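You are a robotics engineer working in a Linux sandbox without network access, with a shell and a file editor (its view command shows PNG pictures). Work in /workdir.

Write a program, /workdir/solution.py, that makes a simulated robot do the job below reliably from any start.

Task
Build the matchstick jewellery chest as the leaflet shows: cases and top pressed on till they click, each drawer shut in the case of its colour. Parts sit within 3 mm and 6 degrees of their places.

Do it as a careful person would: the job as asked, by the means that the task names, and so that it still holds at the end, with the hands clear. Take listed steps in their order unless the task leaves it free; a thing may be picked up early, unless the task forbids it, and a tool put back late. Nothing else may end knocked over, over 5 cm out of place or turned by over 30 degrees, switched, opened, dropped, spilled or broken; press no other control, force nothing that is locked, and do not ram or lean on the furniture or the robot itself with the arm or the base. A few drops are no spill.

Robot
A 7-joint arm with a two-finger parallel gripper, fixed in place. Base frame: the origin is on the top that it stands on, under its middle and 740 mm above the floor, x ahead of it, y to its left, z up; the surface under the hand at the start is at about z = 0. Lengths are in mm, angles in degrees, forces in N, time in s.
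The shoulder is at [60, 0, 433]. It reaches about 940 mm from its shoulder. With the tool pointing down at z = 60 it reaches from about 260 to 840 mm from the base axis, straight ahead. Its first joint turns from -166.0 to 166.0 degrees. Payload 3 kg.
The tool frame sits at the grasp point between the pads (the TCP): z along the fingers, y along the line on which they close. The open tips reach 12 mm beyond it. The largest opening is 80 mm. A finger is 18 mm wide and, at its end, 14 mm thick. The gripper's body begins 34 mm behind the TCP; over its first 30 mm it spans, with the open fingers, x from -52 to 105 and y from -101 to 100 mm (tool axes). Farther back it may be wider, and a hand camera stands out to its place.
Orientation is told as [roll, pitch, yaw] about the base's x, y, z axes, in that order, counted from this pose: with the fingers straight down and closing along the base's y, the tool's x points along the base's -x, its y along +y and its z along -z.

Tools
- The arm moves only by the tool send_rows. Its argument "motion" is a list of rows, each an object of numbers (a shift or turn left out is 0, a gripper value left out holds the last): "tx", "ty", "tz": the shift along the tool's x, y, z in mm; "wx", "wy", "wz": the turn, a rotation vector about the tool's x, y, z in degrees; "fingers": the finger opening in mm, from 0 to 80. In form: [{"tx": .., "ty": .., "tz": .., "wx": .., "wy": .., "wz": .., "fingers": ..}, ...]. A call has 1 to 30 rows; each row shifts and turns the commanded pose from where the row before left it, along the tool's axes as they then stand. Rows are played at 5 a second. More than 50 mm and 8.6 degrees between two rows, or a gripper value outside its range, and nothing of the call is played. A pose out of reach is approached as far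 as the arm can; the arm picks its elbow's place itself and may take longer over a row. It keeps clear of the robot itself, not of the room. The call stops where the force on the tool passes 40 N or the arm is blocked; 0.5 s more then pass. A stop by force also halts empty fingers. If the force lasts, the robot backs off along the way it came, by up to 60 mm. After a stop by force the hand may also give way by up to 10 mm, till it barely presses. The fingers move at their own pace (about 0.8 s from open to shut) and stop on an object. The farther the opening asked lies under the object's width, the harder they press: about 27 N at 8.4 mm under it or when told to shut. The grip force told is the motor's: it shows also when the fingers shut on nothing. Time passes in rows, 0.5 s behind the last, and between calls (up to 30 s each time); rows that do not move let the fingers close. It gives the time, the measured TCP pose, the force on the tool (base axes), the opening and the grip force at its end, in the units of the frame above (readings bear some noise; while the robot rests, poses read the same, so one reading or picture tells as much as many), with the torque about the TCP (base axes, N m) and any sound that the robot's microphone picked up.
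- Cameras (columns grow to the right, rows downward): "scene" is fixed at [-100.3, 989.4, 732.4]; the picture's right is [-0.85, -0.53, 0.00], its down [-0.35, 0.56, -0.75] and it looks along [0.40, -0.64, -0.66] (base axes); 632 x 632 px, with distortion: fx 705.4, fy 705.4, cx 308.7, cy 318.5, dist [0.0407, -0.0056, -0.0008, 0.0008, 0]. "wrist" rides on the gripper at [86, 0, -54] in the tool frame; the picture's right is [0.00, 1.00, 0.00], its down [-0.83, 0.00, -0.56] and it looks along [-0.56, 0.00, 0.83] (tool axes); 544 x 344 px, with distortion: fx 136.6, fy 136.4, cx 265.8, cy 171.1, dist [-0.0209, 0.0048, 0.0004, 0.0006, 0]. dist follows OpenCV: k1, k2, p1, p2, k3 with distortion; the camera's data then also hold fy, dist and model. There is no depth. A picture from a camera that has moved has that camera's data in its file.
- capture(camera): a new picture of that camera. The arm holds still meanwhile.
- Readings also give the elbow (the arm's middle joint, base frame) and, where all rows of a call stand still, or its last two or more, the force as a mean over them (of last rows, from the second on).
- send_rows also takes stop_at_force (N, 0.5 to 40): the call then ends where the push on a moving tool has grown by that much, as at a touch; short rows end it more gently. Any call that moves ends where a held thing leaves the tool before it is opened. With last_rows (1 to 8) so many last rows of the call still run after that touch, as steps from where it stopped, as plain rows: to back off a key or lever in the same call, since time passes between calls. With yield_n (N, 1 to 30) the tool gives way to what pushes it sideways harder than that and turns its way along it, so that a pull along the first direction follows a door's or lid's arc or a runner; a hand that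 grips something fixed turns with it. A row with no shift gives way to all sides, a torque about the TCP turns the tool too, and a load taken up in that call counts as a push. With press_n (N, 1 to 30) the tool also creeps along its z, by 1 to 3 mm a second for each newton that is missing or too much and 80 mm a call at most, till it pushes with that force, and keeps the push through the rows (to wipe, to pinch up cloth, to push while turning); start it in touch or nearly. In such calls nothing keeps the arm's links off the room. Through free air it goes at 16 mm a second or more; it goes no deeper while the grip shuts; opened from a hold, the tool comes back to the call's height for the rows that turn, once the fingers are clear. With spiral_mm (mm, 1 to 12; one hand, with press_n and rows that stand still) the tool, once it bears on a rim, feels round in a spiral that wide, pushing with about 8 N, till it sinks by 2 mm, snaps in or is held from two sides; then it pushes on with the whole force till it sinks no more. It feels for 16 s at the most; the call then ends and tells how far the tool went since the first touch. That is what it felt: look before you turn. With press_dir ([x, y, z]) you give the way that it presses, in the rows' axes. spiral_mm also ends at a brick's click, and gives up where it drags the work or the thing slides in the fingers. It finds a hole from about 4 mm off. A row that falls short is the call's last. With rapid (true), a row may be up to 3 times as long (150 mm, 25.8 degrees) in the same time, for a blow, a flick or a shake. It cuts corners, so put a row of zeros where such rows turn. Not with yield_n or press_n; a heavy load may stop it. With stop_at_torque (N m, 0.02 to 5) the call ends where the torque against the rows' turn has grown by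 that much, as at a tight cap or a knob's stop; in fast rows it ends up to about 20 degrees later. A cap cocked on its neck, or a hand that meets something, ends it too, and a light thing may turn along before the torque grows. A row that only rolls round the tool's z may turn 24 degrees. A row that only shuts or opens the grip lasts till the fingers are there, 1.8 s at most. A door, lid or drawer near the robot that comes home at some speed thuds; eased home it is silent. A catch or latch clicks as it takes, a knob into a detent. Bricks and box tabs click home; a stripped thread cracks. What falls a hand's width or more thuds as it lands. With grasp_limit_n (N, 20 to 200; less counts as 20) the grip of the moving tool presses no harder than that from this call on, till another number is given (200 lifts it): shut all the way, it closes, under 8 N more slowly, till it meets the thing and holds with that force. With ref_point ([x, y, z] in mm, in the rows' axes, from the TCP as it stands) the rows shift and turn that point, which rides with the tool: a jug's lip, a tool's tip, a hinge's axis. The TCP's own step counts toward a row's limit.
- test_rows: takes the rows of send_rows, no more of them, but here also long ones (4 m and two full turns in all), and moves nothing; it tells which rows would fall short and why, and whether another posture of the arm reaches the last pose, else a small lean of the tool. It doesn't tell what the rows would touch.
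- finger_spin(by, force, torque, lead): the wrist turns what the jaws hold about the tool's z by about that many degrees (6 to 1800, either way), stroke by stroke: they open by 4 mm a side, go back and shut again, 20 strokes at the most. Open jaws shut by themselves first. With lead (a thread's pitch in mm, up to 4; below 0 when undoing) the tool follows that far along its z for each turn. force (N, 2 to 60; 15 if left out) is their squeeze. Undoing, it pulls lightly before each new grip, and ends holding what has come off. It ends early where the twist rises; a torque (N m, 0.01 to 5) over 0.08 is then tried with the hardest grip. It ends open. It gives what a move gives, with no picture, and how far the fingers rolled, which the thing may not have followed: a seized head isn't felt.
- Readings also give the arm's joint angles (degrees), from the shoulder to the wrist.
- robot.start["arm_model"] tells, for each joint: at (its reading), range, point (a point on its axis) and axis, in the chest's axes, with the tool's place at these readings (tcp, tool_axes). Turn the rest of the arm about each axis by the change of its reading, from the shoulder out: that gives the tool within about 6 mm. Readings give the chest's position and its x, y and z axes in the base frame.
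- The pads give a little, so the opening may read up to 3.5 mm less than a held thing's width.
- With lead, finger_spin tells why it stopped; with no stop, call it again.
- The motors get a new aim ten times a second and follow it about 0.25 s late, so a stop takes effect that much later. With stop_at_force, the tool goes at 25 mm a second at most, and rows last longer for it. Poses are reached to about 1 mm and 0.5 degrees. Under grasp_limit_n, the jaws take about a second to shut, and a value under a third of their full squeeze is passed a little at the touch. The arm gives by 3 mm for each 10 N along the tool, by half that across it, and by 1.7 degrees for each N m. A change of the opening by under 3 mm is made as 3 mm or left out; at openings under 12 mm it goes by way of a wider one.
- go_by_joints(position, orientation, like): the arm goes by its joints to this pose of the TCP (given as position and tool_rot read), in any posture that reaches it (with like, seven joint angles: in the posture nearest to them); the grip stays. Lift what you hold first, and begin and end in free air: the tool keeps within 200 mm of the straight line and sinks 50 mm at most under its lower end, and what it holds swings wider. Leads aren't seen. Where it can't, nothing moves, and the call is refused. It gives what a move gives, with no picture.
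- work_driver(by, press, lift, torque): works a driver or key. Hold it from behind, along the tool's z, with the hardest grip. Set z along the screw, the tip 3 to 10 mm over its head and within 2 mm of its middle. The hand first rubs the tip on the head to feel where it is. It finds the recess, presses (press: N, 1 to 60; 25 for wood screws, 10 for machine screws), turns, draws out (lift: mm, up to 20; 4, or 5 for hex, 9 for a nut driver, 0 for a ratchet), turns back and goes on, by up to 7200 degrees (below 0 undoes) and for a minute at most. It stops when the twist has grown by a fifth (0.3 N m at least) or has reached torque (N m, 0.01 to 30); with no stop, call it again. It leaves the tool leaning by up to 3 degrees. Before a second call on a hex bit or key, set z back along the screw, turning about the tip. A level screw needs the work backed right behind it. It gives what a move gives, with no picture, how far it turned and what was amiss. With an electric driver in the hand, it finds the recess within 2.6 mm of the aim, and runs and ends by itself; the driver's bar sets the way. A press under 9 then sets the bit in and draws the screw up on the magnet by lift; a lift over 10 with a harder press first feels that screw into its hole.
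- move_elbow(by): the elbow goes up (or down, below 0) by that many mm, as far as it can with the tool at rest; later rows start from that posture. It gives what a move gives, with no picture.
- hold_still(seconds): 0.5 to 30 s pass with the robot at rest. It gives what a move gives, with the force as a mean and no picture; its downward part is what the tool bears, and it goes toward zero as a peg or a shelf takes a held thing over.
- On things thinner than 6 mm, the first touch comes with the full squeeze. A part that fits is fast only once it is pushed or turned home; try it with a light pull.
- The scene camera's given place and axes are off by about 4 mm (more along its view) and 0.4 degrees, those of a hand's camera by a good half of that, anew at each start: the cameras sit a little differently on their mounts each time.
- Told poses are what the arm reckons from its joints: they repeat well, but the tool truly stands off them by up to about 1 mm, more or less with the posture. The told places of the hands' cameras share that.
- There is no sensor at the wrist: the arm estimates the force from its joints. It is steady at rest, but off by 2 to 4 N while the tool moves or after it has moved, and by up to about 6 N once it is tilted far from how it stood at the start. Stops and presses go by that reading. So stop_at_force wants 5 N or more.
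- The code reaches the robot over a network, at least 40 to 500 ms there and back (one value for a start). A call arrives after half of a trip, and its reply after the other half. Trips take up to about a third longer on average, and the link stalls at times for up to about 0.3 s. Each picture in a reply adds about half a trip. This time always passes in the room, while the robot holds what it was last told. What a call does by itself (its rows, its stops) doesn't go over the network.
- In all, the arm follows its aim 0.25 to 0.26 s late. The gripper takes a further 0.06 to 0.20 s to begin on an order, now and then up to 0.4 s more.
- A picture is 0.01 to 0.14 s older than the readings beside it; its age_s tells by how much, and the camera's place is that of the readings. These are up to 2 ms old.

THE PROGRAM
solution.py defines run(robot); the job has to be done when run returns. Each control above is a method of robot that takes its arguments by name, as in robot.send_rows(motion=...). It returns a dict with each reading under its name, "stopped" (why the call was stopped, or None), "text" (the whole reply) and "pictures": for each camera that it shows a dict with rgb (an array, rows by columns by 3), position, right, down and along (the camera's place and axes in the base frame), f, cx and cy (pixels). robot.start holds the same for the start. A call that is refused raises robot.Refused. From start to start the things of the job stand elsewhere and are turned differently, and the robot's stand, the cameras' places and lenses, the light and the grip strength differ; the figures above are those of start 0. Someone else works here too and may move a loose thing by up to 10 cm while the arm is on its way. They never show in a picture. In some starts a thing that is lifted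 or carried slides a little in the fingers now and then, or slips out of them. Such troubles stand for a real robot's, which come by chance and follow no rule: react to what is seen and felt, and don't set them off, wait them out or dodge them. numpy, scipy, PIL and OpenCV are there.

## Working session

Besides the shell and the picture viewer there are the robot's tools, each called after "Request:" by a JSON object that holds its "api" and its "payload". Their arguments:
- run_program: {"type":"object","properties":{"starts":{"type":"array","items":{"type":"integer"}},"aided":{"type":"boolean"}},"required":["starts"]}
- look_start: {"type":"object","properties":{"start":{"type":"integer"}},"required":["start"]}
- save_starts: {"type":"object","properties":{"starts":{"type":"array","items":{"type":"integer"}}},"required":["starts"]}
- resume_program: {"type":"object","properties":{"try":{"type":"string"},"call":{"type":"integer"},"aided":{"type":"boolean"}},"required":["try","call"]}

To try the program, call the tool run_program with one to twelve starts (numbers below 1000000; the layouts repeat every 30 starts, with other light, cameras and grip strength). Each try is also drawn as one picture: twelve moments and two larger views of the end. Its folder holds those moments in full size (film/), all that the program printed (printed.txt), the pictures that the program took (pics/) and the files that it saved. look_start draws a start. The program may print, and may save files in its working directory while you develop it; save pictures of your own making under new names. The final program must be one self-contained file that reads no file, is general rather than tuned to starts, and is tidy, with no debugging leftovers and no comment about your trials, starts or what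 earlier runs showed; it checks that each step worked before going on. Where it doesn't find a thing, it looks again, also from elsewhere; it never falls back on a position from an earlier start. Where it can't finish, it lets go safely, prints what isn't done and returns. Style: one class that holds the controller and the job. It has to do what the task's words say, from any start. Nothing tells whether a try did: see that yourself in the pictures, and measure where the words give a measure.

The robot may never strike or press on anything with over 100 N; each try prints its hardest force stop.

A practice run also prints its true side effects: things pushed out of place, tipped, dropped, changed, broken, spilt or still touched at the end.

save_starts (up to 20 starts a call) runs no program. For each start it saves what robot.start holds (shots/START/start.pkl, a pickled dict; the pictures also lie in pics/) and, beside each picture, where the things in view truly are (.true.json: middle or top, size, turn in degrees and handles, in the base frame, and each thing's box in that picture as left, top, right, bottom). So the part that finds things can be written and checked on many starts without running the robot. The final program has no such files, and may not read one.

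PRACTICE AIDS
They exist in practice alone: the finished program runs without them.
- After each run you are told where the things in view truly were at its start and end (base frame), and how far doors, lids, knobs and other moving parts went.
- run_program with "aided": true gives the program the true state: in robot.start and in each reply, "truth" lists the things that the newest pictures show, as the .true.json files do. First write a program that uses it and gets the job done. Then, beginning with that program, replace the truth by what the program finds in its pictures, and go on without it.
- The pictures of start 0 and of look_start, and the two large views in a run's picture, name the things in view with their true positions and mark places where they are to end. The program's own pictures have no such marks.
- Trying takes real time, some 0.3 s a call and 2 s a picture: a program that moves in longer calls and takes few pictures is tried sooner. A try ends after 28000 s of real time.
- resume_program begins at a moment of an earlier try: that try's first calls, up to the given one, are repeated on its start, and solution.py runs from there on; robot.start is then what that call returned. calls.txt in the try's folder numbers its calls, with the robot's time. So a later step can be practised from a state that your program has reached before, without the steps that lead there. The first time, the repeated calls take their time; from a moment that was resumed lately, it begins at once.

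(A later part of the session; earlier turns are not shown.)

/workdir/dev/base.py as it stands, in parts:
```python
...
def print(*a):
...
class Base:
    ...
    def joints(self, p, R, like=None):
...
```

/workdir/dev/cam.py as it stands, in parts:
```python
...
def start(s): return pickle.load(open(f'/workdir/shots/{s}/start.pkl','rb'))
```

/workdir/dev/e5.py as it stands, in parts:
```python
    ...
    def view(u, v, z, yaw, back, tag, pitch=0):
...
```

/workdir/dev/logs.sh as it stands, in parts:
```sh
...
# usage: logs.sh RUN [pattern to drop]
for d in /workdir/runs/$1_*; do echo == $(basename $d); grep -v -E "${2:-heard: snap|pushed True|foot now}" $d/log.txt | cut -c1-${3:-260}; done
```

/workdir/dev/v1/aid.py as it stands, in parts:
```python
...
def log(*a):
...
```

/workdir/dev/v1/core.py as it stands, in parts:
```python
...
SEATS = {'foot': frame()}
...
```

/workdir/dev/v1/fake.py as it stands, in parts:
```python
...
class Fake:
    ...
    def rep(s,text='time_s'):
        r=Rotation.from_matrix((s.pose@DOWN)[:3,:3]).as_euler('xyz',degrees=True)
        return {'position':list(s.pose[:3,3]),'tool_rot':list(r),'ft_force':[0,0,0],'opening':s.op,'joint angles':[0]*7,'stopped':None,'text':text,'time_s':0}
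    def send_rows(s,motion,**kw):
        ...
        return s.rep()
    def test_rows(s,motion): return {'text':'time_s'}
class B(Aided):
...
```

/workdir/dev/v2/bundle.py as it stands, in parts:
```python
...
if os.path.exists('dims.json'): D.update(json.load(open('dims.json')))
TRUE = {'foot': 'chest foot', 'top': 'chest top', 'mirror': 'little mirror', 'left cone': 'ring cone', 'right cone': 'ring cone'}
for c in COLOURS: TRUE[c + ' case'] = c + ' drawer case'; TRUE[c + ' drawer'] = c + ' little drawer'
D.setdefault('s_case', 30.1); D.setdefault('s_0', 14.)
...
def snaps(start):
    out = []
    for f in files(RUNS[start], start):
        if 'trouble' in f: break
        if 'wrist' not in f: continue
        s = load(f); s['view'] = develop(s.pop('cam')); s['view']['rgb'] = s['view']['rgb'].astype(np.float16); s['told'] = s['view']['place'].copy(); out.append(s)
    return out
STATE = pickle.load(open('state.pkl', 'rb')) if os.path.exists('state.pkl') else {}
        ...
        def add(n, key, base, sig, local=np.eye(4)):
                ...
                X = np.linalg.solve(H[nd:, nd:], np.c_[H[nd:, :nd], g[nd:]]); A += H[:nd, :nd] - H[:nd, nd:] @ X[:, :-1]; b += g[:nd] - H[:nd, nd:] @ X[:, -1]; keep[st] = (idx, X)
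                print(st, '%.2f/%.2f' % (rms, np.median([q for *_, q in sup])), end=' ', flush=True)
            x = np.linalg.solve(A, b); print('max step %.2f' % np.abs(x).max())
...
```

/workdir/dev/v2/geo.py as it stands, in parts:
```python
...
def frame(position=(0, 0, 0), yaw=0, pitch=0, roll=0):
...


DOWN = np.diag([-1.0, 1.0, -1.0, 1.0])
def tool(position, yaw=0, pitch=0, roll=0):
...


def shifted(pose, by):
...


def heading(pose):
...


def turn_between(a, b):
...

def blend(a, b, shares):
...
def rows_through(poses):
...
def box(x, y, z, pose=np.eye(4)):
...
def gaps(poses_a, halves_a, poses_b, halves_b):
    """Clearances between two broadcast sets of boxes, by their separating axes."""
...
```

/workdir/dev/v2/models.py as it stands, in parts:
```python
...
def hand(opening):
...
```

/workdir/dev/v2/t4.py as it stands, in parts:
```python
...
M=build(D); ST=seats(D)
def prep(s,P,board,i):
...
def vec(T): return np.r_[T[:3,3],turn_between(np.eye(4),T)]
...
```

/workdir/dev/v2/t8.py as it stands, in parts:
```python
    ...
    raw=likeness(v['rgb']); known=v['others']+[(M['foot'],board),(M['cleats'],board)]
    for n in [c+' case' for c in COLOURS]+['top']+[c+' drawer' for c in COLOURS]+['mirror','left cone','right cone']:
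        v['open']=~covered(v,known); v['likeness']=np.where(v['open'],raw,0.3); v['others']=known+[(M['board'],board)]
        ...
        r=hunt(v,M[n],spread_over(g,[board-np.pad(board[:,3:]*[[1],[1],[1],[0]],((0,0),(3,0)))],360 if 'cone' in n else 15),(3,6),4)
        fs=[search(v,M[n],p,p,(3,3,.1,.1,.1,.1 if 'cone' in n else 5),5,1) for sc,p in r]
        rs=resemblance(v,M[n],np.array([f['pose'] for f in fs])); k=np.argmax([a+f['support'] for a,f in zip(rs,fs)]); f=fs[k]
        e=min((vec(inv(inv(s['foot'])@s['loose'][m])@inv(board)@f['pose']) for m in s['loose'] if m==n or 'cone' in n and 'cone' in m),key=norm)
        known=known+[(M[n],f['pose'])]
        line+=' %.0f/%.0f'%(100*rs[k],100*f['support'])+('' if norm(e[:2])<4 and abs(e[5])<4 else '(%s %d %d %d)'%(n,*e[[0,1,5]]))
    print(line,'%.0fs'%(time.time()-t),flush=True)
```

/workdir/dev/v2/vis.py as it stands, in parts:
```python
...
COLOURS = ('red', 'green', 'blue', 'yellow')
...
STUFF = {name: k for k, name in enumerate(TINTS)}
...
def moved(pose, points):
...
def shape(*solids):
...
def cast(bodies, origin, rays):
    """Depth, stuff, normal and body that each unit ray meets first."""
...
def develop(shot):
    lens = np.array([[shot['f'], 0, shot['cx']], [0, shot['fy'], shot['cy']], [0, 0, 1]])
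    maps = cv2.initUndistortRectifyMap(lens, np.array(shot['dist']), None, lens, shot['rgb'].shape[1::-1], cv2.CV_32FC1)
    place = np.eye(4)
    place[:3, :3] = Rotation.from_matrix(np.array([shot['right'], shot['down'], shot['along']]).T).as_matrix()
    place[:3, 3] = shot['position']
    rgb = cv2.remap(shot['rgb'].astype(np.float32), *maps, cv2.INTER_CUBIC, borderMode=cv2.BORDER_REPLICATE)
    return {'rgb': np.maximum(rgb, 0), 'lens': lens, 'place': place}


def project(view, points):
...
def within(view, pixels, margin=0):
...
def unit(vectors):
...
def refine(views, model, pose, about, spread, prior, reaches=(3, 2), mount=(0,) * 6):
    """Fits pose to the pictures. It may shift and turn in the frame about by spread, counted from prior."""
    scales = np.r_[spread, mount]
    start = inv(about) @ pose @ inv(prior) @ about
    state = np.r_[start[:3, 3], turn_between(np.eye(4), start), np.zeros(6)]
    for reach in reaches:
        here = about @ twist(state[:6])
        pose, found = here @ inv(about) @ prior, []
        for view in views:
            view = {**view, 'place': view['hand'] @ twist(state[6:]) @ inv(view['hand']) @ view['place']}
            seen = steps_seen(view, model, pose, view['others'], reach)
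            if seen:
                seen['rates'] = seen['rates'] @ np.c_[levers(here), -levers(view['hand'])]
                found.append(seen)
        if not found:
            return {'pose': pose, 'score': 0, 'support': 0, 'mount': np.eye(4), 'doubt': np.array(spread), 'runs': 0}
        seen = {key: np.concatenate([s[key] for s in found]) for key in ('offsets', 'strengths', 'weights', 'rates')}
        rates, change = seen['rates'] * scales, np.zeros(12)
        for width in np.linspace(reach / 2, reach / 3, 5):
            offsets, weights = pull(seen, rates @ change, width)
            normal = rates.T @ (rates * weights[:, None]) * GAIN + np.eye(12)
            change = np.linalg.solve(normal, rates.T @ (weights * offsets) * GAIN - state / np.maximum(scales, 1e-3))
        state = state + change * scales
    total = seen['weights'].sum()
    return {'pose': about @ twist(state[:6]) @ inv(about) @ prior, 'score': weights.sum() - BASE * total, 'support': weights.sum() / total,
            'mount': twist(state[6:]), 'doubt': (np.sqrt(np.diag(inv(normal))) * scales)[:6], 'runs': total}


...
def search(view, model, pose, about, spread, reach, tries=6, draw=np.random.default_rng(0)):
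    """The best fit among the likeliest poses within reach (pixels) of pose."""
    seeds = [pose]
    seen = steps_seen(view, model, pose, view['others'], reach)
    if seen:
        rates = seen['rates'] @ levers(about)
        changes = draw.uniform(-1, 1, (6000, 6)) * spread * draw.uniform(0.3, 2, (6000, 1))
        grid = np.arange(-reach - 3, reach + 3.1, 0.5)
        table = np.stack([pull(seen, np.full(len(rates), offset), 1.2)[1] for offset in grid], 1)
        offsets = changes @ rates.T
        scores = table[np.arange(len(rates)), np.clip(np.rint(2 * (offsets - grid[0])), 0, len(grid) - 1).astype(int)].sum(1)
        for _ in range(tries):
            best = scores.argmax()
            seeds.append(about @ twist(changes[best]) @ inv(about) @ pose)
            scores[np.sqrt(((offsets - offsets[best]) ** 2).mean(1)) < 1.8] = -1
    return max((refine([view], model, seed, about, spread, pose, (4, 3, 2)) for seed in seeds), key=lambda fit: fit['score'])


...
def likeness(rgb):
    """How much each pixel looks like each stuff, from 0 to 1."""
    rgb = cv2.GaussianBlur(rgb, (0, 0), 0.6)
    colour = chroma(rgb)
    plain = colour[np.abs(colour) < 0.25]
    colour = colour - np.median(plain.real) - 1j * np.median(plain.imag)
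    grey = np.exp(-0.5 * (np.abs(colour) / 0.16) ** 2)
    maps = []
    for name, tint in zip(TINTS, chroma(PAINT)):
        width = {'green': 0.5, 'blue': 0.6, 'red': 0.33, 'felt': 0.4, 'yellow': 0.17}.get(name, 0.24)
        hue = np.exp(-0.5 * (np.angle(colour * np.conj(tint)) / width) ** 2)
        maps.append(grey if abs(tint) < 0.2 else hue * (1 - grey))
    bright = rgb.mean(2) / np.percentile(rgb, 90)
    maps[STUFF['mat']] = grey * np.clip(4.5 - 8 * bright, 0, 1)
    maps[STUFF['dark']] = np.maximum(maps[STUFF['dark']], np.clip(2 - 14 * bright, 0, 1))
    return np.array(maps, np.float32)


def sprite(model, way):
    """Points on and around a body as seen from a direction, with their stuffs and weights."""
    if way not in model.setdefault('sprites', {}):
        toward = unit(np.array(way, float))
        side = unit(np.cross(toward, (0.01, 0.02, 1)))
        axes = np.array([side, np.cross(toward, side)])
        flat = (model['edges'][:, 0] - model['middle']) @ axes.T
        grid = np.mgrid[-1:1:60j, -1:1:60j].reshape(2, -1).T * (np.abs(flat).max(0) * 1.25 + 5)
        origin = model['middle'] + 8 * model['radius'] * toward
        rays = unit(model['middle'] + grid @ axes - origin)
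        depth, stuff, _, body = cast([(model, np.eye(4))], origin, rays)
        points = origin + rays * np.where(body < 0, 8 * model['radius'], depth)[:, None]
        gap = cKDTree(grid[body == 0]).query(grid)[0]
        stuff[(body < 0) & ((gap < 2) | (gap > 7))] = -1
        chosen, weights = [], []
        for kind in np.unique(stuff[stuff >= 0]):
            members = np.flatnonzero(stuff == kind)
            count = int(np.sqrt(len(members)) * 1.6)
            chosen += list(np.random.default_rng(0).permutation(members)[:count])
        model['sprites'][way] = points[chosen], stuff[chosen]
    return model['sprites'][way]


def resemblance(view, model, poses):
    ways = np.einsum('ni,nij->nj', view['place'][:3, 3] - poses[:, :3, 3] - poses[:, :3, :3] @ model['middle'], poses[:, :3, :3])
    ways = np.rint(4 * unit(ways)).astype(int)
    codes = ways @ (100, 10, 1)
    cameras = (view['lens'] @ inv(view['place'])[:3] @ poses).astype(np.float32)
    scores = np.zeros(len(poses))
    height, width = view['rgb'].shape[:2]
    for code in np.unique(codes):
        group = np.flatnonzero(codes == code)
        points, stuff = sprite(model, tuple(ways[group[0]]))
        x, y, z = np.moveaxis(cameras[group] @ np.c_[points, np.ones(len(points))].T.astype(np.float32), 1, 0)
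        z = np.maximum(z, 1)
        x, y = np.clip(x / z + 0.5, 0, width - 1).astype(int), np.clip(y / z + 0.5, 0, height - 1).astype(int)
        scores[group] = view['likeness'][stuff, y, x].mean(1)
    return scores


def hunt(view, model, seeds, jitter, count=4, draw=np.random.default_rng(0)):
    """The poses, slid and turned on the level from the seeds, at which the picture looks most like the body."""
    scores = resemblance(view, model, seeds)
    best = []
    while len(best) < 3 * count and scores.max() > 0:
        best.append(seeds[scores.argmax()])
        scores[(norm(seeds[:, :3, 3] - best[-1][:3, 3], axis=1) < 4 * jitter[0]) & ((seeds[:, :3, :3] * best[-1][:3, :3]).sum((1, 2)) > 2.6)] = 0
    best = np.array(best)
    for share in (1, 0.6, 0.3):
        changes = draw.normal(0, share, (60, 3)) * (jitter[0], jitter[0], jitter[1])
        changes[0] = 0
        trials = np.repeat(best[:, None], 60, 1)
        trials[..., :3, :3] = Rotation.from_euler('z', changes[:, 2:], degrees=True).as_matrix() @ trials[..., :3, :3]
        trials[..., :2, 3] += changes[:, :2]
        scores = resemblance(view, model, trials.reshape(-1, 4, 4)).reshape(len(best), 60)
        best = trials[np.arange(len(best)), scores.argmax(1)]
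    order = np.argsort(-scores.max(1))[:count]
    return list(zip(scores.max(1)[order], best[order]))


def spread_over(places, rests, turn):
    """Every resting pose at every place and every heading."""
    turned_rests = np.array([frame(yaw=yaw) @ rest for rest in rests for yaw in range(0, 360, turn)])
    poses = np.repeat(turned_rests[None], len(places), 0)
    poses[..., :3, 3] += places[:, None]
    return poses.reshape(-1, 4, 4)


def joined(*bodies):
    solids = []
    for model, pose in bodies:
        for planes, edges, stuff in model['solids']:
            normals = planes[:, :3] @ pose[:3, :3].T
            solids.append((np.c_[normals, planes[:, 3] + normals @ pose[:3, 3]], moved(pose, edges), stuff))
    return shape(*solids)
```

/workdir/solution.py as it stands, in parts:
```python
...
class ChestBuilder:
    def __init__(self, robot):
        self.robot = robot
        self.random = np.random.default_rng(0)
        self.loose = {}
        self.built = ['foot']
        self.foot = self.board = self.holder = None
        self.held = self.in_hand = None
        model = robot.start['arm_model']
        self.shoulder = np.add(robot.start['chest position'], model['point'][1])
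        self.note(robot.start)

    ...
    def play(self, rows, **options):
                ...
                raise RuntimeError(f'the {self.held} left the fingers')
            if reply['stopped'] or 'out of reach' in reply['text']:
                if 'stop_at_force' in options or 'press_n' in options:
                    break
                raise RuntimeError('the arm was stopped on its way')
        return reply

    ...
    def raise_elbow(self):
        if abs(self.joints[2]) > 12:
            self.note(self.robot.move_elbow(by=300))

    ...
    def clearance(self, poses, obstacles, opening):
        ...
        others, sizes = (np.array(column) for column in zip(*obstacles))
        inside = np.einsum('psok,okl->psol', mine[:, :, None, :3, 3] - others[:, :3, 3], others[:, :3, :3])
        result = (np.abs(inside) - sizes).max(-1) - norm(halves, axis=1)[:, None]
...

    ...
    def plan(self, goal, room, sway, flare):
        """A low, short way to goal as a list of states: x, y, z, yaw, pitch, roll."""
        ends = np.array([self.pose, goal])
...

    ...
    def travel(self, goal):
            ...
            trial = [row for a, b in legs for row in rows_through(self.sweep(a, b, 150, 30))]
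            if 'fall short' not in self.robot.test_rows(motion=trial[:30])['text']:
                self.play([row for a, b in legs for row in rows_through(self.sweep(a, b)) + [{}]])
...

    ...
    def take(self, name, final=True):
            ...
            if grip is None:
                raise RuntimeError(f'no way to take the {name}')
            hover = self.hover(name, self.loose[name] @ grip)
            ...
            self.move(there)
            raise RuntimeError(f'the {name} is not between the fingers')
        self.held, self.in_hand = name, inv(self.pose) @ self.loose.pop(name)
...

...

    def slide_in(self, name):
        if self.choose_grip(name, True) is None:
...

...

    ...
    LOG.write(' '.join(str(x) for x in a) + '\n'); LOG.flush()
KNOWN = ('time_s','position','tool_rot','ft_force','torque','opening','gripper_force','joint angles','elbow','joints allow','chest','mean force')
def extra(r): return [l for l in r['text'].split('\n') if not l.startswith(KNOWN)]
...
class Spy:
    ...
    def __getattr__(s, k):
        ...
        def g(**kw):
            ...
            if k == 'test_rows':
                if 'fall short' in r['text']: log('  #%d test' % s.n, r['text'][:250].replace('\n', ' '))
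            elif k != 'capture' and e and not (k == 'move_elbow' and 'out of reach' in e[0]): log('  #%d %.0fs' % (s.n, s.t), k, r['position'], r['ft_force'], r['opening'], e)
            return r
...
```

```bash
cd /workdir/dev/v2; python - <<'E'
s=open('vis.py').read()
a=s.index("    bright = rgb.mean(2)"); b=s.index("    return np.array(maps, np.float32)")
s=s[:a]+'''    bright = np.log(rgb.mean(2) + 8)
    dark = np.clip(0.1 + np.percentile(bright, 15) - bright, 0, 0.7) / 0.7
    maps[STUFF['dark']] = np.maximum(dark, 0.15 * (1 - grey))
    maps[STUFF['sticks']] *= 1 - 0.6 * dark
'''+s[b:]
a=s.index("        chosen, weights = [], []"); b=s.index("    return model['sprites'][way]")
s=s[:a]+'''        kinds, counts = np.unique(stuff[stuff >= 0], return_counts=True)
        counts = (1.6 * np.sqrt(counts)).astype(int)
        shuffled = np.random.default_rng(0).permutation(len(stuff))
        chosen = np.concatenate([shuffled[stuff[shuffled] == kind][:count] for kind, count in zip(kinds, counts)])
        weights = counts * np.where(kinds >= STUFF['red'], 2.5, 1)
        model['sprites'][way] = points[chosen], stuff[chosen], counts, weights / weights.sum()
'''+s[b:]
s=s.replace("points, stuff = sprite(","points, stuff, counts, weights = sprite(")
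s=s.replace("scores[group] = view['likeness'][stuff, y, x].mean(1)","means = np.add.reduceat(view['likeness'][stuff, y, x], np.cumsum(counts) - counts, 1) / counts\n        scores[group] = np.exp(np.log(0.1 + 0.9 * means) @ weights)")
open('vis.py','w').write(s)
s=open('t8.py').read()
s=s.replace("[c+' drawer' for c in COLOURS]","[c+' drawer' for c in COLOURS[::-1]]").replace("abs(e[5])<4 else","(abs(e[5])<4 or 'cone' in n) else").replace("'(%s %d %d %d)'%(n,","'(%s %d %d %d)'%(n[0]+n.split()[-1][0],")
s=s.replace("        fs=[search(","        if 'case' in n: r=[(0,r[0][1]@frame(yaw=y)) for y in (0,90,180,270)]\n        fs=[search(")
s=s.replace("a+f['support'] for a,f","a+f['support']+0.03*np.cos(np.radians(heading(f['pose'])-heading(board))) for a,f")
open('t8.py','w').write(s)
E
export OMP_NUM_THREADS=1 OPENBLAS_NUM_THREADS=1; time python t8.py w,s
```

```text
0 w [-1. -3. -1.] 0.65: 86/38 71/37 71/46 79/36(yc 0 1 -91) 62/32 65/40(yd -100 0 1) 73/37 49/39(gd 102 -3 88) 63/30(rd 6 0 0) 59/39 83/37 76/29(rc -3 3 3) 5s
0 s [-2.  3.  4.] 0.64: 88/54 88/51 86/60 91/49 75/53 78/58 74/62 77/64 74/61 72/50 83/47 86/42(rc -3 4 -6) 2s
1 w [-1. -5.  2.] 0.71: 85/46 68/55 75/60 85/41(yc 0 0 -90) 65/49 74/57 76/59 77/58 67/44 66/57 87/43(lc 1 -3 -11) 84/32(rc -3 2 0) 2s
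1 s [-7.  3.  4.] 0.67: 82/62 85/56(gc 0 0 89) 75/61 85/51 76/53 75/54 68/55 68/58 72/57 68/53 90/51 92/35 3s
2 w [-1.  0. -1.] 0.73: 87/48 78/51 78/56 81/45(yc 0 0 -90) 68/42 59/63(yd -100 0 0) 82/61 49/41(gd 101 -102 91) 54/36(rd 2 92 -86) 65/51 84/49 82/32 3s
2 s [ 0. -4.  2.] 0.67: 86/59 86/52 85/61 88/54 81/50 80/66 76/63 75/65 73/61 72/50 80/54 85/44 3s
3 w [-3. -3. -2.] 0.65: 87/45 72/44 75/51 87/43(yc 0 1 -90) 64/45 74/42 76/50 77/53 68/43 63/49(mm 0 0 4) 89/46 87/38(rc -2 2 -5) 2s
3 s [11. 13. 11.] 0.68: 84/62 76/58 81/66 85/59 70/62 78/63 65/52 71/61 77/61 73/59 91/65 91/56(rc -1 3 -9) 2s
4 w [ 0. -1.  4.] 0.71: 86/46 70/47 74/50 80/47(yc 0 0 -91) 66/39 67/51 78/62 79/60 62/39 64/51 79/43 82/36 2s
4 s [10. -2. -1.] 0.67: 86/49 82/50 84/59 88/52 81/52 83/53 64/54 73/58 77/55 77/53 87/44 85/42 2s
5 w [ 0.  1. -0.] 0.75: 86/48 76/58 78/54 82/53(yc 0 0 -90) 70/48 72/57 80/65 76/63 64/48 64/52 83/57 84/38 3s
5 s [ 1.  6. -5.] 0.68: 86/57 85/54 80/61 88/54 74/51 76/62 74/54 74/59 74/59 74/52 88/60 85/50 2s
6 w [ 3. -1. -3.] 0.76: 87/50 78/56 78/58 84/51(yc 0 0 -90) 68/51 72/62 77/69 79/67 65/49 66/59 83/50 84/49 2s
6 s [-2.  4.  8.] 0.71: 86/59 77/56 85/59 87/54 81/56 78/59 70/60 72/60 75/60 75/54 89/54 86/54 3s
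7 w [-0. -2. -4.] 0.67: 86/40 71/45 74/48 86/42(yc 0 0 -90) 65/34 58/37(yd 4 -2 -3) 79/41 73/44 58/28(rd 6 -3 0) 58/40(mm -1 0 5) 85/40 86/26 2s
7 s [4. 8. 3.] 0.69: 89/60 85/57 82/61 90/60 79/42 78/59 73/55 73/58 70/58 74/50 91/50 86/56 2s
8 w [-3. -1.  2.] 0.69: 87/47 76/53 76/54 82/48(yc 0 0 -90) 71/42 73/55 81/65 79/63 62/41 68/51 83/45 78/39 2s
8 s [ 3. 10.  6.] 0.70: 87/57 85/55 80/60 86/54 78/50 85/56 66/56 68/59 76/58 75/50 83/58 90/47 2s
9 w [-2.  1.  3.] 0.77: 87/52 80/60 77/58 82/46(yc 0 0 -89) 64/49 73/60 80/66 79/63 65/49 72/55 82/33 81/51 3s
9 s [-4.  9.  2.] 0.73: 86/57(rc 0 0 89) 83/58(gc 0 0 89) 80/62(bc 0 0 89) 89/53 84/54 81/71 76/65 75/72 78/69 68/58 91/34 84/58 3s
10 w [ 2. -1. -4.] 0.68: 87/45 75/45 77/56 88/49(yc 0 0 -90) 64/39 69/49 78/51 77/55 67/35(rd 7 0 0) 61/50 89/38 85/40 2s
10 s [-6.  5. -4.] 0.64: 88/44 87/47 84/49 88/57 84/49 71/52 69/55 74/59 63/50 75/45 89/43 89/38 3s
11 w [-4. -0. -0.] 0.64: 87/37(rc 0 0 -89) 71/41 72/42 80/36(yc 0 1 -90) 64/30 68/38 70/33 75/38 57/27(rd 6 -2 0) 61/32(mm 0 0 -5) 78/30 81/27 3s
11 s [-13.  -6.   5.] 0.65: 85/57 81/54 69/58 84/54 75/43 77/58 56/52(bd 2 96 89) 52/45(gd 102 -102 89) 47/46(rd -97 -2 89) 71/50 83/61 55/24(rc 2 280 0) 2s
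12 w [ 0. -3. -5.] 0.66: 86/44 75/52 76/50 87/44(yc 0 0 -90) 64/39 73/50 78/51 76/53 65/35 66/52 79/41 79/37 3s
12 s [ 5. -1. -0.] 0.61: 84/60 82/54 77/59 87/54 72/37 75/60 64/52 72/58 66/52 70/45 86/54 52/44(rc -170 26 -4) 3s
15 w [ 2.  1. -4.] 0.79: 86/57 78/51 79/63(bc 0 0 -90) 86/53(yc 0 0 -90) 63/56 63/60 70/69 68/69 62/54 64/63 85/46 85/37 2s
15 s [ 5. -2. 11.] 0.61: 81/47 78/46 69/53 83/48 75/46 75/52 66/48 68/49 73/46 66/48 83/42 81/56 3s
real	1m12.396s
user	1m11.899s
sys	0m0.600s
```

```bash
cd /workdir/dev/v2; cat > t9.py <<'E'
from t4 import *
I=np.eye(4)
for st in (6,1,10,8,12):
    S=snaps(st); P=STATE[st]; R={}
    for i,s in enumerate(S):
        if 'top' not in s['built']: continue
        v,B=prep(s,P,S[0]['foot'],i); names=list(SEATS)[:6]
        T=joined(*[(M[n],ST[n]) for n in names]); v['others']=[b for n,b in B.items() if n not in names]
        f=refine([v],T,s['foot'],s['foot'],(1.5,1.5,.5,.1,.1,1),s['foot'],(4,3,2)); 
        if f['runs']<60: continue
        for n in names:
            p=f['pose']@ST[n]; v['others']=[b for k,b in B.items() if k not in names]+[(M[k],f['pose']@ST[k]) for k in names if k!=n]
            g=refine([v],M[n],p,p,(1.5,1.5,.01,.01,.01,1.5),p,(3,2,2))
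            R.setdefault(n,[]).append(np.where(g['doubt']<0.4,vec(inv(p)@g['pose']),np.nan)[[0,1,5]])
    print(st,' '.join('%s %s'%(n[:3],np.nanmedian(a,0)) for n,a in R.items()))
E
export OMP_NUM_THREADS=1 OPENBLAS_NUM_THREADS=1; time python t9.py 2>/dev/null; grep -h DONE /workdir/runs/017_start6/log.txt | cut -c1-70
```

```text
6 foo [-0.34  0.13 -0.06] red [ 0.36 -0.12 -0.11] gre [ 0.34  0.03 -0.01] blu [-0.06 -0.01  0.04] yel [ 0.03 -0.    0.05] top [0.01 0.   0.02]
1 foo [-0.34  0.31 -0.13] red [ 0.37 -0.19 -0.03] gre [0.1  0.02 0.08] blu [-0.19  0.02 -0.01] yel [-0.06  0.    0.18] top [ 0.12 -0.01 -0.17]
10 foo [-0.38  0.14  0.  ] red [ 0.49 -0.13  0.25] gre [ 0.22  0.06 -0.02] blu [-0.12  0.    0.11] yel [-0.01  0.04  0.07] top [0.03 0.   0.06]
8 foo [-0.41  0.15 -0.06] red [ 0.4  -0.24  0.08] gre [0.12 0.04 0.05] blu [-0.12 -0.01 -0.11] yel [ 0.01  0.01 -0.02] top [-0.01 -0.01 -0.05]
12 foo [-0.28  0.18 -0.02] red [ 0.47 -0.14  0.3 ] gre [ 0.14 -0.    0.09] blu [-0.04 -0.02 -0.1 ] yel [-0.11 -0.01  0.05] top [ 0.01 -0.01  0.01]
DONE red case True [0. 0. 0.] turn -0 tilt 0 q [ 80.  32. -13. 136.  3
DONE green case True [ 0.   0.  -0.1] turn -0 tilt 0 q [ 75.  27. -10.
DONE blue case True [ 0.   0.  -0.2] turn -0 tilt 0 q [ 77.  22. -13. 
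DONE yellow case True [ 0.   0.  -0.3] turn -0 tilt 0 q [ 80.  17. -17
DONE top True [-1.  0.  0.] turn -0 tilt 0 q [ 51.  13.  10. 141.  -5.
DONE red drawer True [-1.   0.   0.5] turn -0 tilt 0 q [ 96.  43.  -6.
DONE green drawer True [0.  0.  0.4] turn -0 tilt 0 q [102.  38. -12. 
DONE blue drawer True [-1.   0.   0.3] turn -0 tilt 0 q [107.  34. -17
DONE yellow drawer True [-1.  -1.   0.2] turn -0 tilt 0 q [100.  27. -
DONE mirror True [-0.5  0.   0.2] turn -0 tilt 0 q [ 73.   7. -13. 139
DONE left cone True [0. 0. 0.] turn -45 tilt 0 q [111.  15. -43. 140. 
DONE right cone True [1. 0. 0.] turn -0 tilt 0 q [ 79.   5. -17. 149. 
real	2m46.185s
user	2m21.047s
sys	0m25.879s
```

```bash
cd /workdir/dev/v2; python - <<'E'
s=open('vis.py').read()
s=s[:s.index('def spread_over(')]+'''def spread_over(places, rests, turn):
    """Every resting pose at every place and every heading."""
    turned_rests = np.array([frame(yaw=yaw) @ rest for rest in rests for yaw in range(0, 360, turn)])
    poses = np.repeat(turned_rests[None], len(places), 0)
    poses[..., :3, 3] += places[:, None]
    return poses.reshape(-1, 4, 4)


def joined(*bodies):
    solids = []
    for model, pose in bodies:
        for planes, edges, stuff in model['solids']:
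            normals = planes[:, :3] @ pose[:3, :3].T
            solids.append((np.c_[normals, planes[:, 3] + normals @ pose[:3, 3]], moved(pose, edges), stuff))
    return shape(*solids)


def among(view, others, hiding=()):
    """The view, with the pixels that the bodies in hiding account for made neutral."""
    mask = np.zeros(view['rgb'].shape[:2], np.uint8)
    for model, pose in hiding:
        for _, edges, _ in model['solids']:
            corners = np.clip(project(view, moved(pose, edges[:, 0])), -5000, 5000)
            cv2.fillConvexPoly(mask, cv2.convexHull(np.rint(corners).astype(np.int32)), 1)
    return {**view, 'others': others, 'likeness': np.where(mask, np.float32(0.3), view['likeness']),
            'colourful': np.where(mask, 0, 1 - view['likeness'][0])}


def colourful(view, places, size):
    """Those places at which the picture shows something with colour that is not accounted for."""
    pixels = project(view, places)
    inside = within(view, pixels, 4)
    x, y = pixels[inside].astype(int).T
    return places[inside][cv2.blur(view['colourful'], (size, size))[y, x] > 0.2]
'''
s=s.replace("return {'rgb': np.maximum(rgb, 0), 'lens': lens, 'place': place}","rgb = np.maximum(rgb, 0)\n    return {'rgb': rgb, 'likeness': likeness(rgb), 'lens': lens, 'place': place, 'hand': place}")
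open('vis.py','w').write(s)
s=open('bundle.py').read()
s=s.replace("s['view'] = develop(s.pop('cam'));","s['view'] = develop(s.pop('cam')); s['view'].pop('likeness');")
open('bundle.py','w').write(s)
E
cat > job.py <<'E'
HERE = np.eye(4)
BOARD_TOP = 27
SEATS = {'foot': frame()}
SEATS.update({c + ' case': frame((0, 0, 14.2 + 30 * k)) for k, c in enumerate(COLOURS)})
SEATS['top'] = frame((0, 0, 134.2))
SEATS.update({c + ' drawer': frame((-1, 0, 21.4 + 30 * k)) for k, c in enumerate(COLOURS)})
SEATS.update({'mirror': frame((19.8, 0, 141.8)), 'left cone': frame((-11.4, 27, 149)),
              'right cone': frame((-11.4, -27, 149))})
BOUNDS = {'foot': ((-45, 45), (-52, 52), (0, 18)), 'case': ((-29, 29), (-29, 29), (0, 34)),
          'top': ((-29, 29), (-42, 42), (0, 25)), 'drawer': ((-40, 26), (-23, 23), (0, 19)),
          'mirror': ((-3, 3), (-28, 28), (0, 66)), 'cone': ((-8.5, 8.5), (-8.5, 8.5), (0, 35))}
WIDTHS = {'case': 58, 'top': 58, 'drawer': 46, 'mirror': 56, 'cone': 17}
DEPTHS = {'case': 4, 'top': 4, 'mirror': 7, 'cone': 10}
TUMBLES = {'case': ((90, 0), (-90, 0), (180, 0), (0, 90)), 'top': ((180, 0),), 'drawer': ((-90, 0), (180, 0), (0, 90)),
           'mirror': ((90, 0), (-90, 0)), 'cone': ((90, 0), (104, 0))}
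GRIPS = {'case': (0, {0: 0, 180: 1}, {(0, 0, 21): 0, (-10, 0, 21): 1, (10, 0, 21): 1}),
         'top': (0, {90: 0, -90: 0}, {(0, 0, 7): 0, (0, -14, 7): 1, (0, 14, 7): 1, (0, -28, 7): 2, (0, 28, 7): 2}),
         'drawer': (0, {0: 0, 180: 0}, {(-2, 0, 10): 0, (-13, 0, 10): 0.5, (9, 0, 10): 0.5}),
         'mirror': (15, {0: 0, 180: 2}, {(0, 0, 42): 0, (0, 0, 55): 1}),
         'cone': (40, {180: 0}, {(-1.5, 0, 6): 0})}
DRAWER_GRIP = tool((-25, 0, 16.5), 180, 60)
HAND = [box((-21, 21), (-101, 101), (-100, -34)), box((-54, -20), (-17, 17), (-84, -46)),
        box((-13.5, 13.5), (-22, 22), (-13, 13), frame((92, 0, -64.5), pitch=-34)),
        box((20, 95), (-12, 12), (-125, -72)), box((-50, 50), (-92, 50), (-160, -100)),
        box((-58, 58), (-58, 58), (-265, -150))]
CAMERA = np.array([86, 0, -54])


def kind(name):
    return name.split()[-1]


def corners(name, pose):
    return moved(pose, MODELS[name]['edges'][:, 0])


def resting(name, pitch=0, roll=0):
    """The part lying on level 0 with the given tilts, its middle over the origin."""
    pose = frame(pitch=pitch, roll=roll)
    return shifted(pose, -np.r_[moved(pose, MODELS[name]['middle'])[:2], corners(name, pose)[:, 2].min()])


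def twins(name, pose, yaws=range(0, 360, 30)):
    return [pose @ frame(yaw=yaw) for yaw in yaws] if kind(name) == 'cone' else [pose]


def tilt(pose):
    return np.degrees(np.arccos(np.clip(pose[2, 2], -1, 1)))


def apart(a, b):
    return norm(a[:3, 3] - b[:3, 3]) + norm(turn_between(a, b))


def fingertips(pose, opening):
    """The height of the lowest point of the fingers."""
    return moved(pose, np.array(list(itertools.product((-9, 9), (-opening / 2 - 14, opening / 2 + 14), (12,)))))[:, 2].min()


class ChestBuilder:
    def __init__(self, robot):
        self.robot = robot
        self.random = np.random.default_rng(0)
        self.loose, self.lost = {}, {}
        self.built = ['foot']
        self.foot = self.board = self.holder = None
        self.held = self.in_hand = None
        self.mount = np.eye(4)
        self.failed_grips = []
        self.shoulder = np.add(robot.start['chest position'], robot.start['arm_model']['point'][1])
        self.note(robot.start)
        self.aim = self.pose

    # ---- the arm

    def note(self, reply):
        roll, pitch, yaw = reply['tool_rot']
        self.pose = tool(reply['position'], yaw, pitch, roll)
        self.force = np.array(reply['ft_force'])
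        self.opening = reply['opening']
        self.joints = np.array(reply['joint angles'])
        return reply

    def play(self, rows, **options):
        for first in range(0, len(rows), 30):
            reply = self.note(self.robot.send_rows(motion=rows[first:first + 30], **options))
            cut_short = reply['stopped'] or 'out of reach' in reply['text']
            if cut_short:
                self.aim = self.pose
            if self.held and self.opening < WIDTHS[kind(self.held)] - 4:
                raise RuntimeError(f'the {self.held} slipped out of the fingers')
            if cut_short:
                raise RuntimeError('the arm was stopped on its way')
        return reply

    def follow(self, legs, **options):
        """Moves through free air along legs of poses, the first of which is where the arm is aimed now."""
        rows = [row for poses in legs for row in rows_through(poses) + [{}]]
        self.aim = legs[-1][-1]
        reply = self.play(rows + [{}], **options)
        self.aim = blend(self.aim, self.pose, [0.3 if apart(self.aim, self.pose) < 3 else 1])[0]
        return reply

    def move(self, goal, step=15, **options):
        count = max(1, norm(goal[:3, 3] - self.aim[:3, 3]) / step, norm(turn_between(self.aim, goal)) / 8)
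        return self.follow([blend(self.aim, goal, np.linspace(0, 1, int(np.ceil(count)) + 1))], **options)

    def settle(self, goal, within=0.45):
        for _ in range(3):
            self.move(goal, 6)
            if np.abs(goal - self.pose)[:3, 3].max() < within and norm(turn_between(self.pose, goal)) < 0.5:
                break

    def nudge(self, by):
        """Shifts the aim a little, also against something in the way."""
        start, self.aim = self.aim, shifted(self.aim, by)
        return self.play(rows_through([start, self.aim]))

    def fingers(self, opening):
        return self.play([{'fingers': float(opening)}])

    def wrists(self, poses):
        axis = poses[:, :3, 2]
        flange = poses[:, :3, 3] - 207 * axis
        side = self.shoulder + (0, 0, 290) + (flange - self.shoulder) * (0.3, 0.3, 0) - flange
        return flange + 88 * unit(side - axis * (side * axis).sum(1, keepdims=True))

    def stretch(self, poses):
        return norm(self.wrists(poses) - self.shoulder, axis=1)

    def angles(self, pose):
        """Yaw, pitch and roll, and how far the yaw lies from the middle of the wrist's range."""
        yaw, pitch, roll = Rotation.from_matrix((pose @ DOWN)[:3, :3]).as_euler('ZYX', degrees=True)
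        x, y, _ = pose[:3, 3] - 207 * pose[:3, 2] - self.shoulder
        middle = np.degrees(np.arctan2(y, x)) + 45
        wound = (yaw - middle + 180) % 360 - 180
        return middle + wound, pitch, roll, abs(wound)

    # ---- keeping clear

    def places(self):
        return {**self.loose, **{name: self.foot @ SEATS[name] for name in self.built}}

    def obstacles(self, skip=None):
        board = self.board
        fixed = [box((-120, 180), (-340, 340), (-60, 0), board), box((-2000, 2000), (-2000, 2000), (-90, -27), board),
                 box((-57, 57), (-64, 64), (0, 10), board),
                 box((0, 60), (-400, 400), (0, 400), board @ frame((197, 0, -27), pitch=36)),
                 box((-200, 152), (-133, 218), (0, 103))]
        if self.holder is not None and skip != 'mirror':
            fixed.append(box((-10, 10), (-34, 34), (0, 10), self.holder))
        return fixed + [box(*BOUNDS[kind(name)], pose) for name, pose in self.places().items() if name != skip]

    def clearance(self, poses, obstacles, opening, load=()):
        """For each pose and obstacle, the gap to the hand and its load, up to 20 mm."""
        solids = HAND + list(load)
        for side, (z, thick) in itertools.product((-1, 1), (((-4, 12), 15), ((-12, -4), 21), ((-34, -12), 27))):
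            solids.append(box((-9, 9), (side * opening / 2, side * (opening / 2 + thick)), z))
        wrists = np.tile(np.eye(4), (len(poses), 1, 1, 1))
        wrists[:, 0, :3, 3] = self.wrists(poses)
        mine = np.concatenate([poses[:, None] @ np.array([s[0] for s in solids]), wrists], 1)
        halves = np.array([s[1] for s in solids] + [(58, 58, 58)])
        others, sizes = (np.array(column) for column in zip(*obstacles))
        inside = np.einsum('psok,okl->psol', mine[:, :, None, :3, 3] - others[:, :3, 3], others[:, :3, :3])
        result = (np.abs(inside) - sizes).max(-1) - norm(halves, axis=1)[:, None]
        p, s, o = np.nonzero(result < 20)
        result[p, s, o] = gaps(mine[p, s], halves[s], others[o], sizes[o])
        return np.minimum(result.min(1), 20)

    def comfort(self, poses, opening, skip=None):
        """How well hand and arm fit at these poses: under 0 they do not, 1 is ample."""
        poses = np.array(poses)
        free, stretch = self.clearance(poses, self.obstacles(skip), opening).min(0), self.stretch(poses)
        _, pitch, _, wound = self.angles(poses[0])
        return min(1, free[:2].min() - 0.3, (free[2:].min() - 1.5) / 4, (stretch.min() - 230) / 50,
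                   (714 - stretch.max()) / 8, (155 - wound) / 10, (86 - abs(pitch)) / 4)

    @staticmethod
    def poses_of(states):
        poses = np.tile(np.eye(4), (len(states), 1, 1))
        poses[:, :3, 3] = states[:, :3]
        poses[:, :3, :3] = Rotation.from_euler('ZYX', states[:, 3:], degrees=True).as_matrix()
        return poses @ DOWN

    def sweep(self, a, b, step=25, turn=8):
        count = max(1, norm((b - a)[:3]) / step, np.abs(b - a)[3:].sum() / turn)
        return self.poses_of(np.linspace(a, b, int(np.ceil(count)) + 1))

    def plan(self, goal, room, sway, flare):
        """A low, short way to goal as a list of states: x, y, z, yaw, pitch, roll."""
        ends = np.array([self.aim, goal])
        first, last = (np.r_[pose[:3, 3], self.angles(pose)[:3]] for pose in ends)
        obstacles = self.obstacles() + [box((-120, 180), (-340, 340), (0, 55 if self.lost else 22), self.board)]
        load = [box(*BOUNDS[kind(self.held)], self.in_hand)] if self.held else []
        end_gaps, end_stretch = self.clearance(ends, obstacles, self.opening, load), self.stretch(ends)

        def free(poses):
            away, stretch = norm(poses[:, None, :3, 3] - ends[:, :3, 3], axis=2), self.stretch(poses)
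            wanted = np.minimum(15, (end_gaps - 1.5 + flare * away[..., None]).min(1))
            return ((stretch > np.minimum(room, (end_stretch - 15 + 0.1 * away).min(1))) & (stretch < 716)
                    & (self.clearance(poses, obstacles, self.opening, load) > wanted).all(1))

        def passable(a, b):
            return free(self.sweep(a, b, 12, 5)).all()

        if passable(first, last):
            return [first, last]
        draw = self.random
        spread = moved(self.board, draw.uniform((-170, -340, 40), (180, 340, 330), (5000, 3)))
        turns = first[3:] + np.clip(draw.uniform(-0.2, 1.2, (5000, 1)), 0, 1) * (last - first)[3:]
        turns += draw.normal(0, (sway, sway / 2, 0), turns.shape)
        near = [end + draw.normal(0, reach, (150, 6)) * (1, 1, 1, sway / 60, sway / 120, 0)
                for end in (first, last) for reach in (15, 40)]
        states = np.concatenate([np.c_[spread, turns], *near])
        states = np.r_[[first, last], states[free(self.poses_of(states))]]
        lengths, neighbours = cKDTree(states).query(states, min(24, len(states)))
        i, j = np.repeat(np.arange(len(states)), neighbours.shape[1]), neighbours.ravel()
        u, v, z = moved(inv(self.board), states[:, :3]).T
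        toll = 1 + bool(self.held) * (np.abs(z) / 100 + 2 * ((u < -90) | (u > 150) | (np.abs(v) > 310)))
        costs = 1 + lengths.ravel() * (toll[i] + toll[j])
        for _ in range(80):
            graph = csr_matrix((costs, (i, j)), (len(states), len(states)))
            previous = dijkstra(graph, directed=False, indices=1, return_predecessors=True)[1]
            if previous[0] < 0:
                return None
            way = [0]
            while way[-1] != 1:
                way.append(previous[way[-1]])
            blocked = [(a, b) for a, b in zip(way, way[1:]) if not passable(states[a], states[b])]
            for a, b in blocked:
                costs[(i == a) & (j == b) | (i == b) & (j == a)] = np.inf
            if not blocked:
                route = [0]
                while route[-1] != 1:
                    route.append(next(k for k in way[::-1] if passable(states[route[-1]], states[k])))
                return list(states[route])
        return None

    def travel(self, goal):
        """Goes to goal round everything that is known, and tells whether there was a way."""
        for limits in ((290, 0, 0.3), (290, 15, 0.2), (290, 25, 0.1), (330, 30, 0.1), (270, 40, 0.05), (250, 50, 0)):
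            route = self.plan(goal, *limits)
            if route is None:
                continue
            legs = list(zip(route, route[1:]))
            trial = [row for a, b in legs for row in rows_through(self.sweep(a, b, 150, 30))]
            if 'fall short' not in self.robot.test_rows(motion=trial[:30])['text']:
                self.follow([self.sweep(a, b) for a, b in legs])
                if abs(self.joints[2]) > 12:
                    self.note(self.robot.move_elbow(by=300))
                    self.aim = self.pose
                return True
        return False

    # ---- seeing

    def picture(self):
        view = develop(self.note(self.robot.capture(camera='wrist'))['pictures']['wrist'])
        return {**view, 'hand': self.pose, 'place': self.pose @ self.mount @ inv(self.pose) @ view['place'],
                'fingers': (hand(self.opening), self.pose)}

    def setting(self, view, *names):
        """The view, told of all known bodies but those named."""
        places = {**self.places(), 'cleats': self.board, 'holder': self.holder}
        if self.held:
            places[self.held] = view['hand'] @ self.in_hand
        others = [(MODELS[name], pose) for name, pose in places.items() if pose is not None and name not in names]
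        others.append(view['fingers'])
        return among(view, others + [(MODELS['board'], self.board)] * ('board' not in names), others)

    def find_board(self):
        nest = joined((MODELS['cleats'], HERE), (MODELS['foot'], HERE))
        whole = joined((nest, HERE), (MODELS['board'], HERE))
        shot = self.robot.start['pictures']['scene']
        for _ in range(3):
            view = among(develop(shot), [])
            places = np.mgrid[-900:900:10, -900:900:10, BOARD_TOP:BOARD_TOP + 1].reshape(3, -1).T
            seeds = spread_over(colourful(view, places[norm(places, axis=1) < 900], 15), [HERE], 15)
            nests = [search(view, nest, pose, pose, (4, 4, 0, 0, 0, 5), 7, 2)['pose'] for pose in hunt(view, nest, seeds, 5, 6)]
            poses = [pose @ frame(yaw=yaw) for pose in nests for yaw in (0, 90, 180, 270)]
            best = max((search(view, whole, pose, pose, (4, 4, 0, 0, 0, 1.5), 10, 2) for pose in poses), key=score)
            if best['support'] > 0.36:
                self.board = self.foot = best['pose']
                return whole
            self.move(shifted(frame(yaw=-25) @ self.aim, (0, 0, 40)))
            shot = self.note(self.robot.capture(camera='scene'))['pictures']['scene']
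        raise RuntimeError('the work board is not in sight')

    def calibrate(self, whole):
        """Finds the board exactly, and how the hand's camera sits on its mount."""
        views = []
        for yaw, pitch, x, z in ((0, 0, -20, 130), (-30, 25, 20, 90), (45, 0, 0, 85), (120, 0, 0, 85), (180, 45, 0, 85)):
            if self.travel(self.board @ tool((x, 0, z), yaw, pitch)):
                views.append(self.setting(self.picture(), 'board', 'cleats', 'foot'))
                if len(views) == 1:
                    rough = search(views[0], whole, self.board, self.board, (10, 10, 3, 0, 0, 1), 16)['pose']
                    self.board = self.foot = frame((*rough[:2, 3], BOARD_TOP), heading(rough))
        fit = refine(views, whole, self.board, self.board, (4, 4, 0.7, 0, 0, 1), self.board, (8, 6, 4, 3, 2, 2),
                     mount=(2.5, 2.5, 2.5, 0.3, 0.3, 0.3))
        if len(views) < 3 or fit['support'] < 0.25:
            raise RuntimeError('the foot is not seen clearly')
        self.board = self.foot = fit['pose']
        self.mount = fit['mount']

    def best_of(self, view, name, poses):
        """Fits the part from each of these resting poses; gives the pose that the picture bears out, if any."""
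        model, rated = MODELS[name], []
        for pose in poses:
            level = frame(moved(pose, model['middle']), heading(pose))
            spin = 0 if kind(name) == 'cone' and tilt(pose) < 45 else 5
            fit = search(view, model, pose, level, (3, 3, 0.3, 0, 0, spin), 7, 2)
            looks = resemblance(view, model, fit['pose'][None])[0]
            rivals = [resemblance(view, MODELS[other], fit['pose'][None])[0] for other in SEATS if kind(other) == kind(name)]
            facing = 0.03 * (fit['pose'][:3, :3] * poses[0][:3, :3]).sum() / 2
            if looks > 0.52 and looks >= max(rivals) and fit['support'] > 0.2:
                rated.append((looks + fit['support'] + facing, fit['pose']))
        return max(rated, key=lambda pair: pair[0])[1] if rated else None

    def find(self, view, name, tumbled):
        view = self.setting(view)
        rests = [resting(name, *tilts) for tilts in ((0, 0), *TUMBLES[kind(name)] * tumbled)]
        grid = np.mgrid[-330:200:6, -540:540:6, 0:1].reshape(3, -1).T
        on_board = (np.abs(grid - (30, 0, 0)) < (150, 340, 1)).all(1)
        grid[~on_board, 2] = -BOARD_TOP
        places = moved(self.board, grid[on_board | tumbled])
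        places = places[norm(places[:, :2] - view['place'][:2, 3], axis=1) < 1.1 * (view['place'][2, 3] - BOARD_TOP)]
        seeds = np.concatenate([spread_over(colourful(view, places + rise, 7) - rise, [rest], 15) for rest in rests
                                for rise in [moved(rest, MODELS[name]['middle'])]])
        poses = hunt(view, MODELS[name], seeds, 3, 4)
        if poses and kind(name) in ('case', 'mirror') and tilt(poses[0]) < 45:
            turns = [poses[0] @ frame(yaw=yaw) for yaw in (0, 90, 180, 270)]
            poses = sorted(turns, key=lambda pose: norm(turn_between(pose, self.lost[name]))) + poses[1:]
        pose = self.best_of(view, name, poses)
        if pose is not None:
            self.loose[name] = pose
            del self.lost[name]
            if name == 'mirror' and self.holder is None:
                self.holder = pose

    def survey(self, view, target=None, tumbled=True):
        """Checks the loose parts that the picture shows well, and looks in it for those that are missing."""
        origin = view['place'][:3, 3]
        for name, pose in list(self.loose.items()):
            near = self.setting(view, name)
            points = corners(name, pose)
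            distance = norm(points - origin, axis=1)
            plain = within(view, project(view, points), 10) & (distance < 260)
            plain &= cast(near['others'], origin, unit(points - origin))[0] > distance - 8
            if name == target:
                pose = self.best_of(near, name, [pose @ frame(yaw=yaw) for yaw in (0, 90, 180, 270)[:4 if kind(name) == 'case' else 1]])
            elif plain.mean() > 0.9 and resemblance(near, MODELS[name], pose[None])[0] < 0.4:
                pose = None
            if pose is None:
                self.lost[name] = self.loose.pop(name)
            else:
                self.loose[name] = pose
        for name in sorted(self.lost, key=lambda name: (-WIDTHS[kind(name)], name.startswith('red'))):
            self.find(view, name, tumbled)

    def look_down_on(self, spot):
        poses = [tool((0, 0, 0), heading(self.board) + yaw, pitch) for yaw in (0, 180, 90, -90) for pitch in (22, 5)]
        poses.sort(key=lambda pose: abs(self.angles(shifted(pose, spot))[0] - self.angles(self.pose)[0]))
        for height, pose in itertools.product((180, 250, 330), poses):
            pose = shifted(pose, np.r_[spot[:2], BOARD_TOP + height] - pose[:3, :3] @ CAMERA)
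            if self.comfort([pose], self.opening + 25) > 0.9 and self.travel(pose):
                return self.picture()
        return None

    def look_for(self, names, tumbled=True):
        """Looks from one place after another until the named parts are found."""
        spots = [(30, -220), (30, 220), (90, 0), (-70, 0), (130, -260), (-60, -230), (-40, 260), (120, 200)]
        if tumbled:
            spots += [(-210, v) for v in (0, 220, -220)] + [(30, 430), (30, -430)]
        spots = list(moved(self.board, np.c_[spots, np.zeros(len(spots))]))
        if tumbled and names[0] in self.lost:
            last = self.lost[names[0]][:3, 3]
            spots = sorted([last] + spots, key=lambda spot: norm((spot - last)[:2]))
        for spot in spots:
            if not self.lost.keys() & names:
                return
            view = self.look_down_on(spot)
            if view:
                self.survey(view, tumbled=tumbled)

    def see_held(self, view):
        """Finds how the held part sits in the fingers, where it may have slid and swung."""
        view, model = self.setting(view, self.held), MODELS[self.held]
        about, pose = frame(self.pose[:3, 3], heading(self.pose)), self.pose @ self.in_hand
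        steady = search(view, model, pose, about, (0.8, 0.8, 0.3, 0.2, 0.4, 0.3), 5, 2)
        slid = search(view, model, pose, about, (3, 0.8, 6, 0.2, 8, 0.3), 20, 8)
        if apart(slid['pose'], steady['pose']) > 3 or slid['support'] < 0.3:
            slid = max(slid, search(view, model, slid['pose'], about, (3, 0.8, 4, 0.2, 6, 0.3), 12, 8), key=score)
        fit = slid if slid['score'] > max(1.1 * steady['score'], steady['score'] + 1) else steady
        self.in_hand = inv(self.pose) @ fit['pose']
        return fit is steady

    def see_chest(self, view):
        """Finds the chest in its cleats, and gives the angle by which it leans."""
        names = [name for name in self.built if kind(name) in ('foot', 'case', 'top')]
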